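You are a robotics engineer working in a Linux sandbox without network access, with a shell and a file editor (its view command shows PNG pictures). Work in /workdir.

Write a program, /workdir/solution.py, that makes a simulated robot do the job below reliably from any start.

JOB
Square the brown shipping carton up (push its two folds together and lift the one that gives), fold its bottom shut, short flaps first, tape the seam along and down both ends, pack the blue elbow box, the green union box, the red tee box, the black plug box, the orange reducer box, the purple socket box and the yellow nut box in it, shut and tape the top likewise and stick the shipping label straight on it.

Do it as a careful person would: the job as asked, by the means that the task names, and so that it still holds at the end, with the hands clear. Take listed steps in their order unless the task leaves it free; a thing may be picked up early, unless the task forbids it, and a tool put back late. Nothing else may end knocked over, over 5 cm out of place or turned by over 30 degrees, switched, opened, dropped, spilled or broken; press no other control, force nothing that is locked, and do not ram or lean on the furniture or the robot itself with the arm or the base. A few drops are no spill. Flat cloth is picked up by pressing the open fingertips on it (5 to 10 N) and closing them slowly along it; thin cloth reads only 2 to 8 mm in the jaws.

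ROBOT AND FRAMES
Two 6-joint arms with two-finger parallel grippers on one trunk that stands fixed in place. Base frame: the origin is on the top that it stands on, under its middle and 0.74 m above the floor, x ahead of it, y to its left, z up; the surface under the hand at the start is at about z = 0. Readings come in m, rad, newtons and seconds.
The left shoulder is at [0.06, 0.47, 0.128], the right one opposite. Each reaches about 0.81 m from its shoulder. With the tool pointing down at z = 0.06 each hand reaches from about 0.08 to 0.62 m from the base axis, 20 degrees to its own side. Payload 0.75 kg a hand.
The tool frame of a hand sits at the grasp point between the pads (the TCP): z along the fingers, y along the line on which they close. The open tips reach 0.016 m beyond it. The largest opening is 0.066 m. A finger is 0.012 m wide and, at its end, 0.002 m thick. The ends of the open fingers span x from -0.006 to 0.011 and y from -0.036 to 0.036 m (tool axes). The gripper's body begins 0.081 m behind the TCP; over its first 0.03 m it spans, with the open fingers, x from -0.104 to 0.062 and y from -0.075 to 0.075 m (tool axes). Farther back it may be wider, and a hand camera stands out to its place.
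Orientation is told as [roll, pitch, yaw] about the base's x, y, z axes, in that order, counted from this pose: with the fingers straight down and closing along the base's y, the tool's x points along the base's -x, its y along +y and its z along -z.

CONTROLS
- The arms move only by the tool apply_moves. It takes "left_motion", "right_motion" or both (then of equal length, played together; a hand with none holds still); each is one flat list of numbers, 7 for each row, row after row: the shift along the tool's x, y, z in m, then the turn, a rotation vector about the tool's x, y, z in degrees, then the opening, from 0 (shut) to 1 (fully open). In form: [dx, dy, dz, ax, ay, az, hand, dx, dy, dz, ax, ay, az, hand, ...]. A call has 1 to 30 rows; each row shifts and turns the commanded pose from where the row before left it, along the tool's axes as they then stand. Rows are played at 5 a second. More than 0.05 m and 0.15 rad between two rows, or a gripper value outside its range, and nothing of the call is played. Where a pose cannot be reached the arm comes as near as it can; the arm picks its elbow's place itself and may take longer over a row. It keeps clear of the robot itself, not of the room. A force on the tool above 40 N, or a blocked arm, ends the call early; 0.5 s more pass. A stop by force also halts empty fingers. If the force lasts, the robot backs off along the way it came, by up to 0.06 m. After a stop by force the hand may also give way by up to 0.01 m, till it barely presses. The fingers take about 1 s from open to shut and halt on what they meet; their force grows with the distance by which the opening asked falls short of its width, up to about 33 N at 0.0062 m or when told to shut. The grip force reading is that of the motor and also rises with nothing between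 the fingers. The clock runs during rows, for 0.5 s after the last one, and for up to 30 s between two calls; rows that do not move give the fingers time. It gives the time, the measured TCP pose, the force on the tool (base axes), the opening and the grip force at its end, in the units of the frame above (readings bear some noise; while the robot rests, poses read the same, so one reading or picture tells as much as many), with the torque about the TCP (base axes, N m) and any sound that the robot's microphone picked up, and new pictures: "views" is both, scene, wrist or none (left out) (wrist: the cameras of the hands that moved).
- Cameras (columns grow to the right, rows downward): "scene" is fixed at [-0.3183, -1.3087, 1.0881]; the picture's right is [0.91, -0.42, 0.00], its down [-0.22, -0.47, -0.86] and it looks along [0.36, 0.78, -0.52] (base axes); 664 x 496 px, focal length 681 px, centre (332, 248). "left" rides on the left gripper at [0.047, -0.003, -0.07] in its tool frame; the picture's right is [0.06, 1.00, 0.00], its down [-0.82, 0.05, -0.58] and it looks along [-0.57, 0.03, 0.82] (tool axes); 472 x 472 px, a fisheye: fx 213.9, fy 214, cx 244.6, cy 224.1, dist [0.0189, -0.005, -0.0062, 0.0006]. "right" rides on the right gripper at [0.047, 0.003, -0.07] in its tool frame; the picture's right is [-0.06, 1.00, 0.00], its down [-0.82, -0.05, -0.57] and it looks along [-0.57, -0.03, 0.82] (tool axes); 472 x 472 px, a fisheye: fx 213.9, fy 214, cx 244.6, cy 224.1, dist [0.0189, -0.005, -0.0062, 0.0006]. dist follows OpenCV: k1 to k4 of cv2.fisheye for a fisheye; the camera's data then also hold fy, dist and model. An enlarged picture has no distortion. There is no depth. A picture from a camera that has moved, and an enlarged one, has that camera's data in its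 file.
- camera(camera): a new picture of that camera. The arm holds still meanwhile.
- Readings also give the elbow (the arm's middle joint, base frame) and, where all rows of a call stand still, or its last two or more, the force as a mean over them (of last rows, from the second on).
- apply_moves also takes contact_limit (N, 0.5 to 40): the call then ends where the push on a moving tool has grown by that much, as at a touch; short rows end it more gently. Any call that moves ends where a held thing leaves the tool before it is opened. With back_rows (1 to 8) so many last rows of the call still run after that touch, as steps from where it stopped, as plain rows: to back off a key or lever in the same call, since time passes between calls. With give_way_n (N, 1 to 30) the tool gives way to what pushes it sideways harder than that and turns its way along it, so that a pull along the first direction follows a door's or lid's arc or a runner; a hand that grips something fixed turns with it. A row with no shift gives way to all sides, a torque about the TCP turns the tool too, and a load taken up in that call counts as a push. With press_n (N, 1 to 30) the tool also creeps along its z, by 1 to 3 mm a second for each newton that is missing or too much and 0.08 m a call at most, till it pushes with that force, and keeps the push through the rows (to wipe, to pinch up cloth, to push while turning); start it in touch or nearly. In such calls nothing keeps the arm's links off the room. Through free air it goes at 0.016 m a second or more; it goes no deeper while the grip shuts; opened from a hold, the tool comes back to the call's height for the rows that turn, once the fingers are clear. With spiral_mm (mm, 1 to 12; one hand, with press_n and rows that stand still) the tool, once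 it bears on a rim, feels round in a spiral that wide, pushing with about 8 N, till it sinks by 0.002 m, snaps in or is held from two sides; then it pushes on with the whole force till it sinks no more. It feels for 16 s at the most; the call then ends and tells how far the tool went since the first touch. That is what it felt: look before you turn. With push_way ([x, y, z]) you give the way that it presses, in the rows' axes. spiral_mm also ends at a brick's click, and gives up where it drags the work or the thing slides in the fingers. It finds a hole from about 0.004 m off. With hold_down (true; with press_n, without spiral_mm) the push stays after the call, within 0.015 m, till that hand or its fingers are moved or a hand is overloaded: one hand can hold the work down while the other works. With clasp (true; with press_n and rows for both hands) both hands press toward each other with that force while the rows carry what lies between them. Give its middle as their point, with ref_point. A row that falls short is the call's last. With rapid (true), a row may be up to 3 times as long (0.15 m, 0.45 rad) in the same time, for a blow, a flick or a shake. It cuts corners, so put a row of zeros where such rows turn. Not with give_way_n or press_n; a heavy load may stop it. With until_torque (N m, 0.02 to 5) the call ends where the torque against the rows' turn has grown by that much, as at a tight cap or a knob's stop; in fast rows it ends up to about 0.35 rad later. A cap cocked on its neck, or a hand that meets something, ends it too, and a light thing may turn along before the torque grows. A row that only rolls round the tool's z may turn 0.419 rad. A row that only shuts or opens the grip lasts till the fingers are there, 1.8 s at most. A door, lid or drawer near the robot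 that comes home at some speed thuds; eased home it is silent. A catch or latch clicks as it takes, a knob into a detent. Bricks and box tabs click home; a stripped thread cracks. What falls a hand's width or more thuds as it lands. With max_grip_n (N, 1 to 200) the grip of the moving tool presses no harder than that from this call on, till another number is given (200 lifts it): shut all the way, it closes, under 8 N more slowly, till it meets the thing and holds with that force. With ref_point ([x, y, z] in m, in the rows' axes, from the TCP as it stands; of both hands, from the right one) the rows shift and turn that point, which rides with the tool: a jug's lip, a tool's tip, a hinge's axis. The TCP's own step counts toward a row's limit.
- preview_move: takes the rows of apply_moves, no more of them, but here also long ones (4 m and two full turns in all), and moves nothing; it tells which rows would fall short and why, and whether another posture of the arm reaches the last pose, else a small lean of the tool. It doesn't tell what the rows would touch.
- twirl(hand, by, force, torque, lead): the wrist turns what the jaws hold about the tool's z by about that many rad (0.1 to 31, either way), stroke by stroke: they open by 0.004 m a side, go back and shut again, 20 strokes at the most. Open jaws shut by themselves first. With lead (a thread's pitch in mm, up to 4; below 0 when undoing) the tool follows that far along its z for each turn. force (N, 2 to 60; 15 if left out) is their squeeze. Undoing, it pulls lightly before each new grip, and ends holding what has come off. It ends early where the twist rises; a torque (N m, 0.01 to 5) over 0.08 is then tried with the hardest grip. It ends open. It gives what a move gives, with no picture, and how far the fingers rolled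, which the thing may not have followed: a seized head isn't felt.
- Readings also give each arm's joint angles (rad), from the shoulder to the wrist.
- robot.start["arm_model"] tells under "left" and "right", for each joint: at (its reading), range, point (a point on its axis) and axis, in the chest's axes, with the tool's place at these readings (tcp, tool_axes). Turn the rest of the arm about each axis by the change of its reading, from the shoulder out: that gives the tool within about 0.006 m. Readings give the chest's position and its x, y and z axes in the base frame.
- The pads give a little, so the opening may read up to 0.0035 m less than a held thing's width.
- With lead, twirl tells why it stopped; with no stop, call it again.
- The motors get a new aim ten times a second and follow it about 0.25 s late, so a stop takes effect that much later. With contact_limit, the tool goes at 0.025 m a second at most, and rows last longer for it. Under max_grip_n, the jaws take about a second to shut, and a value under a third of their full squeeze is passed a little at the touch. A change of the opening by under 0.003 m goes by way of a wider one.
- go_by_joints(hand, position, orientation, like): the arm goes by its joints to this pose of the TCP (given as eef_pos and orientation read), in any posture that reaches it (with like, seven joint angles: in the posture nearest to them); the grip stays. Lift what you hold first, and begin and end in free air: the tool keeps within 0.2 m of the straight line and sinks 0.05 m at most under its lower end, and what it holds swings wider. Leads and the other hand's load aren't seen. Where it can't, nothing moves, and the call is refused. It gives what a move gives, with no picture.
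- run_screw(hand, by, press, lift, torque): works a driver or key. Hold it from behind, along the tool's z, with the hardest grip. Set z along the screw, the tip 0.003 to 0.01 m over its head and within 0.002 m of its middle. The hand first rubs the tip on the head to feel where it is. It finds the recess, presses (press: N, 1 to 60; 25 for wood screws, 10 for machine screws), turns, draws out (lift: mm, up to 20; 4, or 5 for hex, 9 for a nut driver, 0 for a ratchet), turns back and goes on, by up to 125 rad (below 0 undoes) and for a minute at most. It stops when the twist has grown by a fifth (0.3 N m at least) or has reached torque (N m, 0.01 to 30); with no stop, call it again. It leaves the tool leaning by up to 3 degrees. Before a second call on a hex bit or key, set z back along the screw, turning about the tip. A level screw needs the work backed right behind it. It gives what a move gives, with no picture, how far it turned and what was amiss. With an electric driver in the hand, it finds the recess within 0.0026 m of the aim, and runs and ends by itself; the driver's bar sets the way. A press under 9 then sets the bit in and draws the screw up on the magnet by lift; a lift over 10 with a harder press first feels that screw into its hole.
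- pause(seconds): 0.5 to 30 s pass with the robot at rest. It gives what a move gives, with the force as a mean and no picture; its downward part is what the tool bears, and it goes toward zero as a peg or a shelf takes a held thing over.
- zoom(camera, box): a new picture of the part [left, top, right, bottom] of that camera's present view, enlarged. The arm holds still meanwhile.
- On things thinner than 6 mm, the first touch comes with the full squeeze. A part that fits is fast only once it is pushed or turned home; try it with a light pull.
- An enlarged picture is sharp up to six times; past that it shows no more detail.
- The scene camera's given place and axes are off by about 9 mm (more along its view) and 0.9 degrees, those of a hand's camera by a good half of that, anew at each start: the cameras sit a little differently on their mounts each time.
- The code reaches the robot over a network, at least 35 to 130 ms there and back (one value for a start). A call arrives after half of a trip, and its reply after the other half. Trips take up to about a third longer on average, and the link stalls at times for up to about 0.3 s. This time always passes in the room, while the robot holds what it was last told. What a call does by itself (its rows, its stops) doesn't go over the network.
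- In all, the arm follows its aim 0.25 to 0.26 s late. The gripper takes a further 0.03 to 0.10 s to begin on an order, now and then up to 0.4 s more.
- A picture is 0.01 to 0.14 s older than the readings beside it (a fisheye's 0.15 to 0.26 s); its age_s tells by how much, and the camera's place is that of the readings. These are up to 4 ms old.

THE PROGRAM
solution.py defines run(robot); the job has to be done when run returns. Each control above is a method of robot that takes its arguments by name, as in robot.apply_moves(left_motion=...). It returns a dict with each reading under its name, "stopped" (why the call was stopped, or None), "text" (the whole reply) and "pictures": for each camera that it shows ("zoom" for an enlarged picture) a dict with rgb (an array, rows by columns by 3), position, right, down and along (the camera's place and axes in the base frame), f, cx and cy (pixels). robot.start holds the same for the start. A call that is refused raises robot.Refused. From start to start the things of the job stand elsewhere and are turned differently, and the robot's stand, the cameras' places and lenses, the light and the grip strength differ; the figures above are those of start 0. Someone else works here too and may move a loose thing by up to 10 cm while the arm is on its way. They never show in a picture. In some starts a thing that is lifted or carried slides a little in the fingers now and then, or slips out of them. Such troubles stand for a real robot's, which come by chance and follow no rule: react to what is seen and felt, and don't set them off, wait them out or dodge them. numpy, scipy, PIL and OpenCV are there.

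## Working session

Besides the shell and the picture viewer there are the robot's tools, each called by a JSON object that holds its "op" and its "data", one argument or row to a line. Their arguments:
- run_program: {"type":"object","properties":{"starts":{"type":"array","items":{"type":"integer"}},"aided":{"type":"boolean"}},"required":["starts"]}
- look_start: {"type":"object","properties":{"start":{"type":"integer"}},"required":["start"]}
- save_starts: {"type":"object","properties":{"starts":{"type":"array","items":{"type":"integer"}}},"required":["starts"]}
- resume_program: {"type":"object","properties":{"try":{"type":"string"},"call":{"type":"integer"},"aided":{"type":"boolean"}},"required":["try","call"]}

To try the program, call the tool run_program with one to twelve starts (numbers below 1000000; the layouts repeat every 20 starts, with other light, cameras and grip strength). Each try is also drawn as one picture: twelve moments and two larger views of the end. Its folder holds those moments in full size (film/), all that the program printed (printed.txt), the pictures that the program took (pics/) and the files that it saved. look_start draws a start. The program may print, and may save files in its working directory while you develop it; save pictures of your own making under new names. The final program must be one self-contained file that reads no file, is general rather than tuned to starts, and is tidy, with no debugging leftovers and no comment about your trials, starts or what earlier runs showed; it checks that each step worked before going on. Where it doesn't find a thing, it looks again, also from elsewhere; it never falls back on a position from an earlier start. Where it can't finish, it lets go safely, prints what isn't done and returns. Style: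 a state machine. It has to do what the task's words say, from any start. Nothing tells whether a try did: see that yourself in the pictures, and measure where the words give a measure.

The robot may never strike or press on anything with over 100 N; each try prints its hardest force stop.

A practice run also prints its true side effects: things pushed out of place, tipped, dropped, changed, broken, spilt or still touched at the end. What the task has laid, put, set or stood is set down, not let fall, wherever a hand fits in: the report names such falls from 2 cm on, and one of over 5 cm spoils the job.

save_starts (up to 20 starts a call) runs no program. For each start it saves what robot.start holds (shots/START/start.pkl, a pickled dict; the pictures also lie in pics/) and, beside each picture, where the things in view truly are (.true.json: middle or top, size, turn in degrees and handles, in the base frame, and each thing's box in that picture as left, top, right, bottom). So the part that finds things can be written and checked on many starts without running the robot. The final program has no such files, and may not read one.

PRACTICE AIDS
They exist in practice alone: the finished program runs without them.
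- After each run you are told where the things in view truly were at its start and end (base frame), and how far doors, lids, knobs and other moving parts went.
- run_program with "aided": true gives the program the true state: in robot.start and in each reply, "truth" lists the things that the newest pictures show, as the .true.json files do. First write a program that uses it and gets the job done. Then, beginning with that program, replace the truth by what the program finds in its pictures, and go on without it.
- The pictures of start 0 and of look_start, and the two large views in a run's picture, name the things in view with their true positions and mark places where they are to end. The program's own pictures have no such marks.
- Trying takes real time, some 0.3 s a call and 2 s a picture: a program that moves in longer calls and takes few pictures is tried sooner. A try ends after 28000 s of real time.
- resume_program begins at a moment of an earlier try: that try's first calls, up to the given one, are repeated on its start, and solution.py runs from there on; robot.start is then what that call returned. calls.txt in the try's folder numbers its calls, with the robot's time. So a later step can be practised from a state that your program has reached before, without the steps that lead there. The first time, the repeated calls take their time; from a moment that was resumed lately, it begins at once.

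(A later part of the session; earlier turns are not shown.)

View /workdir/tmp/m1.png

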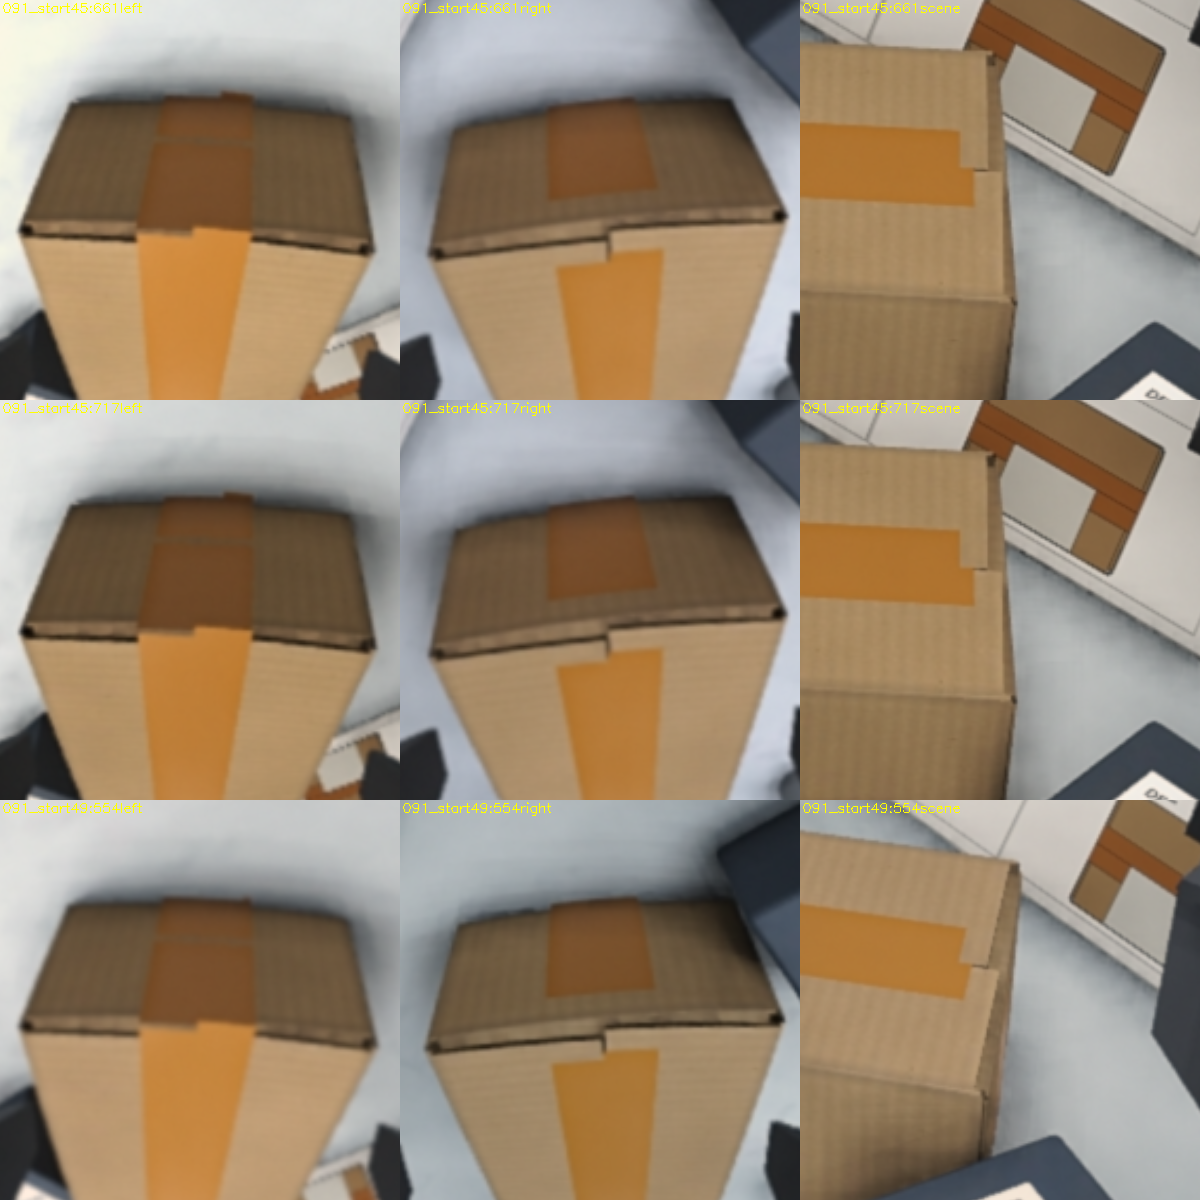

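```bash
cd /workdir; wc -l src/*.py; cat src/m_tape.py
```

```text
   114 src/a_geometry.py
   118 src/b_arm.py
   188 src/c_things.py
   170 src/d_belief.py
   407 src/e_view.py
   429 src/f_arms.py
   246 src/g_eyes.py
   203 src/h_handwork.py
    83 src/i_survey.py
   227 src/j_boxes.py
   254 src/k_squaring.py
   219 src/l_flaps.py
   216 src/m_tape.py
   139 src/n_turning.py
    76 src/o_packing.py
   118 src/p_label.py
   230 src/y_job.py
   198 src/z_dev.py
  3635 total
# ---------------------------------------------------------------- taping

GUN_GRIP, GUN_OPENING, HANDLE = np.array([-0.054, -0.017, -0.005]), 0.046, 0.024
GUN_IN_HAND = turn(1, 25 * DEG) @ FINGERS_DOWN @ HALF_ROLL
GUN_HELD = as_state(-GUN_IN_HAND.T @ GUN_GRIP, GUN_IN_HAND.T)
GUN_UPRIGHT = np.column_stack([-Z, X, -Y])
GUN_CORNERS = np.vstack([solid.corners + place for solid, place in zip(MODELS["gun"].solids, MODELS["gun"].places)])
GUN_WAYS = [(abs(turned) / 60 + abs(swivel) / 400, turned, swivel, toward) for turned in (0, 4, -4, 8, -8, 13, -13, 18, -18)
            for swivel, toward in ((0, -90), (0, 90), (-60, -30), (-80, 0), (65, 20))]


def gun_rising(p, G, swivel, toward):
    """Poses of the gun from lying flat to hanging free. Lifted flat it would twist in the pads,
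    so it is swivelled to suit the wrist and tipped over while the bench still bears it."""
    swivelled = turn(2, swivel * DEG) @ G
    axis = cross(Z, heading(azimuth_of(swivelled[:, 0]) + toward))
    axes = [turn(2, share * swivel * DEG) @ G for share in (0, 0.33, 0.66, 1)]
    axes += [rot(axis * angle * DEG) @ swivelled for angle in (16, 32, 48, 64)]
    poses = [(p * FLAT + (0.002 - (GUN_CORNERS @ R.T)[:, 2].min()) * Z, R) for R in axes]
    return poses + [(poses[-1][0] + 0.06 * Z, axes[-1])]


class Taping(Folding):
    def gun_grip(self, hand, turned, swivel, toward):
        """Take the lying gun by its handle. Fingers that come askew keep off the roll and first squeeze the gun straight."""
        p, G = self.belief.pose("gun")
        shy = 0.0005 * max(0, -turned) * X
        first, G = p + G @ (GUN_GRIP - shy), turn(2, turned * DEG) @ G
        point, R = first + G @ shy, G @ GUN_IN_HAND
        return {"hover": [Pose(first - 0.1 * R[:, 2], R, GUN_OPENING)],
                "down": [Pose(first - back * R[:, 2], R, GUN_OPENING) for back in (0.04, 0)],
                "straighten": [Pose(first, R, 0.0)] * 2 + [Pose(first, R, 0.034)] * 2 + [Pose(point, R, 0.034)],
                "lift": [Pose(p + G @ GUN_GRIP, G @ GUN_IN_HAND, 0.0)
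                         for p, G in gun_rising(point - G @ GUN_GRIP, G, swivel, toward)]}

    def pick_gun(self):
        arms, belief = self.arms, self.belief
        self.inspect("gun", ["right"])
        p, G = belief.pose("gun")
        arms.walls[0] = max(arms.walls[0], (p + GUN_CORNERS @ G.T)[:, 0].max() + 0.03)
        lifts = [(cost, self.gun_grip("right", *way)["lift"], way) for cost, *way in GUN_WAYS]
        with belief.supposing():
            belief["gun"][:], belief.holder["gun"] = GUN_HELD, "right"
            choices = arms.rate("right", lifts, Room(arms, "right", other=False), 10, least=0.004)
        script = self.prepare("gun", self.gun_grip, {"right": [(-choice.score, *choice.option[2]) for choice in choices]})
        if "gun" not in self.dropped and (self.gun_home is None or norm(belief.pose("gun")[0] - self.gun_left_at) > 0.025):
            self.gun_home = belief.pose("gun")
            self.gun_left_at = self.gun_home[0]
        script.run("down", step=0.015, slack=0.009)
        if script.variants["right"][0] < 0:
            script.run("straighten")
        arms.grip(right=0.0)
        if not HANDLE - 0.006 < arms.width("right") < HANDLE + 0.005:
            arms.grip(right=GUN_OPENING)
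            belief.loosen("gun", JUST_FOUND)
            raise Trouble("the gun's handle was missed")
        arms.hold("gun", "right", np.zeros(6))
        belief.set("gun", GUN_HELD, [0.003, 0.0005, 0.002, 0.004, 0.01, 0.01])
        script.run("lift", step=0.012)

    def doubt_gun(self, angle):
        """The gun can pivot between the pads."""
        state = self.belief["gun"]
        self.belief.loosen("gun", [0.002, 0, 0.002])
        self.belief.stretch("gun", np.r_[cross(Y, state[:3]), 0, 0, 1] * angle * DEG)

    def gun_return(self, hand, turned, swivel, toward):
        """The way back down. A gun that has pivoted is set on its nose, and the bench turns it straight."""
        p, G = self.gun_home[0], turn(2, turned * DEG) @ self.gun_home[1]
        if toward is None:
            nose = ROLLER - GUN_WIDTH / 2 * Z
            down = [Pose(p + G @ (nose + turn(1, droop * DEG) @ (GUN_GRIP - nose)) + 0.002 * Z, G @ GUN_IN_HAND, 0.0)
                    for droop in (75, 60, 45, 30, 15, 0)]
            hover = down[0]._replace(p=down[0].p + 0.05 * Z)
        else:
            hover, *down = [self.holding("gun", *pose) for pose in gun_rising(p, G, swivel, toward)[::-1]]
        opened = down[-1]._replace(opening=GUN_OPENING)
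        return {"hover": [hover], "down": down[:1] * (8 - len(down)) + down, "open": [opened] * 2,
                "leave": [opened._replace(p=opened.p - 0.1 * opened.R[:, 2])]}

    def put_gun_back(self):
        belief = self.belief
        self.doubt_gun(6)
        ways = GUN_WAYS + [(1 + abs(turned) / 60, turned, 0, None) for turned in (0, 8, -8, 18, -18)]
        script = self.prepare("gun", self.gun_return, {"right": ways})
        script.run("down", step=0.012)
        belief.let_go("gun", JUST_FOUND)
        self.dropped.add("gun")
        belief.set("gun", as_state(self.gun_home[0], turn(2, script.variants["right"][0] * DEG) @ self.gun_home[1]), JUST_FOUND)
        script.run("open", "leave", step=0.02)
        if not self.glance("gun", ["right"]).confirms("gun"):
            self.inspect("gun", ["right"])
        self.gun_left_at = belief.pose("gun")[0]
        self.dropped.discard("gun")

    def gun_is_home(self):
        p, G = self.belief.pose("gun")
        return norm(p - self.gun_home[0]) < 0.035 and norm(rotvec(G @ self.gun_home[1].T)) < 25 * DEG

    def gun_stroke(self, twist):
        """The roller runs up the far end, along the seam and down the near end. It hops the edges, on which it would
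        catch. Against the ends the gun gives in the fingers, so there the hand is twisted further to press it on."""
        site = self.site("left")

        def at(s, z, tilt=0, twist=0):
            w = 0.002 + 0.005 * ramp(s, -0.08, -0.13)
            G = site.R @ turn(2, 1.5 * DEG * (s > END)) @ turn(1, -tilt * DEG) @ GUN_UPRIGHT
            pose = self.holding("gun", site.top(s, w, ROLLER_RADIUS + 0.001 + z) - G @ ROLLER, G)
            return pose._replace(R=rot(site.R[:, 1] * twist * DEG) @ pose.R)

        return {"hover": [at(0.17, 0.06)], "hold": [], "lower": [at(0.15, 0, 6), at(0.141, -0.052, 14)],
                "touch": [at(0.12, -0.052, 14)], "stick": [at(0.12, -0.052, 14, twist), at(0.12, -0.049, 14, twist)],
                "climb": [at(0.12, -0.048, 14, twist + 2), at(0.12, -0.013, 14, twist + 5), at(0.114, 0.014, 5)],
                "edge": [at(0.096, 0.015), at(0.093, -0.012), at(0.075, -0.012)], "aside": [],
                "along": [at(-0.08, -0.012)], "anchor": [], "over": [at(-0.103, -0.012, 12), at(-0.118, -0.012, 18)],
                "tilt": [at(-0.132, -0.008, 26), at(-0.146, -0.008, 36)],
                "meet": [at(-0.134, -0.011, 49), at(-0.122, -0.014, 52)],
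                "down": [at(-0.122, -0.014, 52, -twist - 4), at(-0.122, -0.046, 52, -twist - 4)],
                "off": [at(-0.132, -0.03, 47, -twist / 2)],
                "tear": [at(-0.15, 0.04, 25), at(-0.11, 0.08, 6)], "leave": [at(-0.06, 0.09)]}

    def steadying(self, flip, azimuth, aside, pitch):
        """The left hand first holds the flaps shut, and then the carton down."""
        site = self.site("left")
        first = np.clip(self.folds()[0].min(), 42, 90)

        def across(fold, lift=0.0):
            inward, up = swung(fold, 0.055, 0.003)
            return tip_pose(site.by_long(HALF, up + lift + 0.005, 0), site.axes(azimuth, 60, 180 * flip),
                            min(FULL_OPENING, 2 * (HALF - inward) - 0.003))

        def beside(z, out=0.0):
            return tip_pose(site.top(0.02, 0.058 + out, z), site.axes(aside, pitch, 180 * flip), 0.0)

        return {"hover": [across(first, 0.05)],
                "hold": [across(first, 0.01), across(first), across((first + 90) / 2), across(90), across(90, -0.012)],
                "aside": [across(90, 0.02), across(90, 0.06), beside(0.06, 0.025)],
                "anchor": [beside(0.02), beside(-0.013)], "leave": [beside(0.06, 0.025)]}

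    def stroking(self, hand, *variant):
        return self.gun_stroke(*variant) if hand == "right" else self.steadying(*variant)

    STROKES = {"right": [(0, 14)],
               "left": [(abs(azimuth) / 150 + abs(aside + 50) / 150 + (pitch - 45) / 150, flip, azimuth, aside, pitch)
                        for flip in (0, 1) for azimuth in (0, -12) for aside in (-50, -65, -35) for pitch in (45, 57)]}

    def tape(self):
        """One strip. The sound of the unwinding tape tells that it has taken."""
        arms = self.arms
        self.doubt_gun(8)
        script = self.prepare("carton", self.stroking, self.STROKES, UPPER_FLAPS)
        if "gun" in self.eyes.unsure:
            raise Trouble("the gun does not sit in the fingers as it should")
        self.expect_flaps(90, 90, 89, doubt=1, shift=0.006)
        script.run("hold", step=0.01, slack=0.02)
        script.run("lower", step=0.02, slack=0.015)
        arms.heard = ""
        script.run("touch", step=0.008)
        for twist in range(6, 27, 4):
            script.stages["right"] = self.gun_stroke(twist)
            script.run("stick")
            if "rip" in arms.heard:
                break
        else:
            script.run("touch", "lower", "hover", step=0.016)
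            raise Trouble("the tape did not take on the far end")
        script.run("climb", step=0.008)
        self.eyes.sealed, self.eyes.doubts = True, []
        self.doubt_gun(6)
        self.glance("gun", ["right"])
        script.stages["right"] = self.gun_stroke(twist)
        script.run("edge", step=0.008)
        script.run("aside", step=0.02)
        script.run("along", "anchor", "over", "tilt", step=0.008)
        for more in (0, 5, 10):
            script.stages["right"] = self.gun_stroke(twist + more)
            arms.heard = ""
            script.run("meet", "down", "off", step=0.008)
            if "rip" in arms.heard:
                break
        script.run("tear", "leave", step=0.016)

    def tape_cover(self, views):
        """The shares of the seam, and of a tail down either end, on which the pictures show tape."""
        site, covers = self.site("left"), []
        lines = [(Z, [site.top(s, 0) for s in np.linspace(-0.1, 0.1, 21)])]
        lines += [(end * site.R[:, 0], [site.top(end * (END + CARD / 2), 0, -z) for z in np.linspace(0.012, 0.038, 7)])
                  for end in (1, -1)]
        for normal, line in lines:
            points = np.array(line)[:, None] + np.array([-0.04, -0.011, 0.011, 0.04])[:, None] * site.R[:, 1]
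            taped = np.zeros(len(line), bool)
            for view in views:
                pixels = view.pixels(points)
                rgb = view.sample(pixels)
                seen = (view.shows(pixels) & (unit(view.p - points) @ normal > 0.25) & (robot_likeness(rgb) < 0.5)).all(axis=1)
                tint = np.log(rgb[..., 0] + 0.02) - np.log(rgb[..., 2] + 0.02)
                taped |= seen & (np.abs(tint[:, [1, 2]] - tint[:, [0, 3]]).min(axis=1) > 0.17)
            covers.append(taped.mean())
        return covers

    def tape_holds(self):
        """Look at the carton from both ends: does tape run all along the seam and down the ends?"""
        options = {}
        for h in HANDS:
            site = self.site(h)
            options[h] = [(abs(aside) / 120 + abs(pitch - 45) / 80 + abs(distance - 0.22) * 4,
                           [vantage(site.top(-END, 0), azimuth_of(site.R[:, 0]) + aside, pitch, distance)])
                          for aside in (0, 20, -20, 40, -40) for pitch in (45, 35, 55) for distance in (0.22, 0.17)]
        self.go(self.arms.choose(options, other=False))
        views = [self.eyes.look(h) for h in HANDS] + [self.eyes.close_up(self.belief.pose("carton")[0], 0.24)]
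        if not self.eyes.study(views).confirms("carton"):
            self.eyes.sealed = False
            raise Trouble("the carton is not as expected")
        return min(self.tape_cover(views)) > 0.84
```

```bash
cd /workdir; cat src/h_handwork.py; cat dev/ed.py
```

```text
# ---------------------------------------------------------------- what all the skills share

BENCH_MIDDLE = np.array([0.3, 0.0, 0.0])


def vantage(target, azimuth, pitch, distance, roll=0.0, opening=FULL_OPENING):
    """The pose from which a hand's camera sees a point just clear of the fingers."""
    sight = heading(azimuth, pitch)
    R = rot(sight * roll * DEG) @ frame(sight, heading(azimuth + 90)) @ turn(1, 15 * DEG)
    return Pose(target - distance * sight - R @ CAMERA_AT["left"], R, opening)


def rolled(R, flip):
    return R @ HALF_ROLL if flip else R


class Script:
    """Named stages of poses for one or both hands."""

    def __init__(self, arms, stages, variants):
        self.arms, self.stages, self.variants = arms, stages, variants

    def run(self, *names, step=0.012, slack=None, must=True):
        """Play stages; slack is how far a hand may be held back at the end of each before it counts as jammed."""
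        for name in names:
            paths = {h: stages[name] for h, stages in self.stages.items() if stages.get(name)}
            self.arms.follow(step=step, must=must, **paths)
            for h in paths:
                if slack and norm(self.arms.held_back(h)) > slack:
                    self.arms.learn_from_jam(h)
                    raise Trouble(f"the {h} hand jammed at '{name}'")

    def press(self, name, limit):
        """Play a stage of both hands, its end in short steps, until one is held back that far. Tells whether none was."""
        paths = {h: stages[name] for h, stages in self.stages.items()}
        steps = [{h: path[:-2] for h, path in paths.items()}]
        steps += [{h: [between(path[k - 1], path[k], share)] for h, path in paths.items()} for k in (-2, -1) for share in (0.5, 1)]
        for step in steps:
            self.arms.follow(step=0.01, **step)
            if max(norm(self.arms.held_back(h)) for h in paths) > limit + 0.005 * (step is steps[-1]):
                return False
        return True


class Handwork:
    def __init__(self, robot):
        self.robot, self.belief = robot, Belief()
        self.arms = Arms(robot, self.belief)
        self.eyes = Eyes(robot, self.arms)

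    def open_to(self, openings):
        changed = {h: opening for h, opening in openings.items()
                   if abs(opening - self.arms.opening[h]) > 0.001 and not self.belief.held_by(h)}
        if changed:
            self.arms.grip(**changed)

    def go(self, choices):
        """Travel to the first poses of the choices. An idle arm that is in the way steps aside."""
        self.open_to({h: choice.option[1][0].opening for h, choice in choices.items()})
        pace = 0.6 if "gun" in self.belief.holder or "label" in self.belief.holder else 1.0
        goals = {h: choice.start for h, choice in choices.items()}
        for h, choice in choices.items():
            if OTHER[h] not in choices:
                room = Room(self.arms, h)
                if ball_gaps(room.balls(choice.postures, choice.openings), room.other).min() < 0.05:
                    self.rest(OTHER[h])
        try:
            self.arms.travel(pace, **goals)
        except NoPath:
            self.rest(*HANDS)
            self.arms.travel(pace, **goals)

    def rest(self, *hands):
        """Bring hands out of the way, each over its own side of the bench."""
        for h in hands:
            spots = [(0.01 * k, [Pose(np.array([x, y * SIDE[h], z]), turn(1, -lean * DEG) @ FINGERS_DOWN, self.arms.opening[h])])
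                     for k, (z, x, y, lean) in enumerate(itertools.product((0.24, 0.3), (0.36, 0.3), (0.42, 0.36), (20, 45)))]
            choice = self.arms.choose({h: spots}, other=False)[h]
            self.arms.travel(0.6 if self.belief.held_by(h) else 1.0, **{h: choice.start})

    def face(self, target, hands, attempt=0, distance=0.3, pitch=45):
        """Turn hand cameras on a point, from another side at each attempt."""
        options = {}
        for h in hands:
            bearing = azimuth_of(target - SHOULDER[h]) + (0, 30, -30, 55)[attempt % 4] * SIDE[h]
            options[h] = [(abs(aside) / 200 + abs(steeper) / 150 + abs(share - 1),
                           [vantage(target, bearing + aside, min(88, pitch + steeper), share * distance)])
                          for aside in (0, -25, 25, -55, 55) for steeper in (0, 15, -15, 35) for share in (1, 0.8, 1.2)]
        self.go(self.arms.choose(options, other=False))

    def glance(self, name, hands, guesses=()):
        """Look at a thing from where the hands are, and with the scene camera."""
        radius = 0.24 if name in ("carton", "gun") else 0.14
        views = [self.eyes.look(h) for h in hands] + [self.eyes.close_up(self.belief.pose(name)[0], radius)]
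        return self.eyes.study(views, guesses=guesses)

    def inspect(self, name, hands=HANDS, guesses=(), pitch=45):
        """Step back and look a thing over; if it does not show, look from elsewhere."""
        for attempt in range(4):
            target = self.belief.pose(name)[0]
            self.face(target + 0.3 * target[2] * Z, hands, attempt, pitch=pitch)
            match = self.glance(name, hands, guesses)
            if match.confirms(name):
                return match
            self.eyes.tumbled.add(name)
            if name != "carton" and attempt and self.search(name):
                return self.glance(name, hands)
        raise Trouble(f"the {name} is not to be seen")

    def search(self, name):
        """Look the whole bench over for a thing."""
        spots = [np.array([x, y, 0.0]) for y in (0.38, 0.15, -0.2, -0.42) for x in (0.08, 0.25, 0.48)]
        usual = self.belief.pose(name)[0] if name in self.belief else np.array([0.3, 0.35 if name in BOXES else -0.3, 0])
        if self.seen(name, "scene"):
            return True
        for spot in sorted(spots, key=lambda spot: norm(spot - usual)):
            hand = "left" if spot[1] > 0 else "right"
            hand = OTHER[hand] if self.belief.held_by(hand) else hand
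            try:
                self.face(spot, [hand], pitch=60)
            except Trouble:
                continue
            if self.seen(name, hand):
                return True
        return False

    def seen(self, name, camera):
        views = [self.eyes.look(camera)]
        return self.eyes.seek(name, views) and self.eyes.study(views).confirms(name)

    def options(self, maker, variants):
        """Options for Arms.choose from a maker of stages; the two hands' stages are padded to equal length."""
        if not all(variants.values()):
            raise NoWay("there is no way to choose from")
        made = {h: [(cost, maker(h, *variant), variant) for cost, *variant in variants[h]] for h in variants}
        samples = [made[h][0][1] for h in made]
        lengths = {name: max(len(stages.get(name, ())) for stages in samples) for name in max(samples, key=len)}

        def flatten(stages):
            poses = []
            for name, length in lengths.items():
                poses += stages.get(name, [])
                poses += poses[-1:] * (length - len(stages.get(name, ())))
            return poses

        return {h: [(cost, flatten(stages), variant) for cost, stages, variant in made[h]] for h in made}

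    def score(self, maker, variants, ignore=(), touch=()):
        """How well the best of the variants suits the arms; -1 if none does."""
        try:
            return min(choice.score for choice in self.arms.choose(self.options(maker, variants), ignore, touch, False).values())
        except Trouble:
            return -1

    def easiest(self, maker, alternatives, ignore=(), touch=()):
        return max(alternatives, key=lambda variants: self.score(maker, variants, ignore, touch))

    def script(self, maker, variants):
        return Script(self.arms, {h: maker(h, *variant) for h, variant in variants.items()}, variants)

    def prepare(self, name, maker, variants, ignore=(), touch=None):
        """Choose how the hands work on a thing, go to the first poses, and aim anew after a last look.

        The maker gives a hand's stages for a variant; variants lists (cost, *variant) for each hand.
        """
        for _ in range(4):
            choices = self.arms.choose(self.options(maker, variants), ignore, touch or [name], other=False)
            self.go(choices)
            if self.glance(name, list(variants)).doubts(name):
                self.glance(name, list(variants))
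            if name in self.eyes.unsure and name not in self.belief.holder:
                self.inspect(name, list(variants))
                continue
            script = self.script(maker, {h: choice.option[2] for h, choice in choices.items()})
            if all(steps_between(choice.option[1][0], script.stages[h]["hover"][0], 0.02, 8 * DEG) == 1
                   for h, choice in choices.items()):
                return script
        raise Trouble(f"the {name} does not stay in one place")

    def withdraw(self, hand, distance=0.07):
        """Draw a hand back from whatever it is at, by the first way that the arm can go."""
        pose = self.arms.pose(hand)
        back = -pose.R[:, 2]
        ways = [Z, back + 0.7 * Z] if self.belief.held_by(hand) else [back + 0.7 * Z, Z, back]
        if self.belief.held_by(hand) == "gun" and self.arms.limit_margin(hand, self.arms.posture(hand)) < 0.06:
            ways.insert(0, Z + unit(SHOULDER[hand] - pose.p) * FLAT)
        for share, way in itertools.product((1, 0.5), ways):
            try:
                return self.arms.follow(must=False, **{hand: [Pose(pose.p + share * distance * unit(way))]})
            except Trouble:
                continue
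        return False

    def bear_down(self, hands, depth, least=0.012):
        """Lower fingertips that are near a surface until their aim lies this deep in it."""
        for _ in range(4):
            lacking = {h: depth - self.arms.held_back(h)[2] for h in hands}
            if max(abs(value) for value in lacking.values()) < 0.0013:
                return
            self.arms.follow(step=0.004, **{h: [Pose(self.arms.pose(h).p - np.clip(value, -least, least) * Z)]
                                            for h, value in lacking.items()})


def sub(f,a,b,n=1):
    f='/workdir/'+(f if '/' in f else 'src/'+f+'.py'); s=open(f).read(); assert a in s,(f,a[:60]); open(f,'w').write(s.replace(a,b,n))
```

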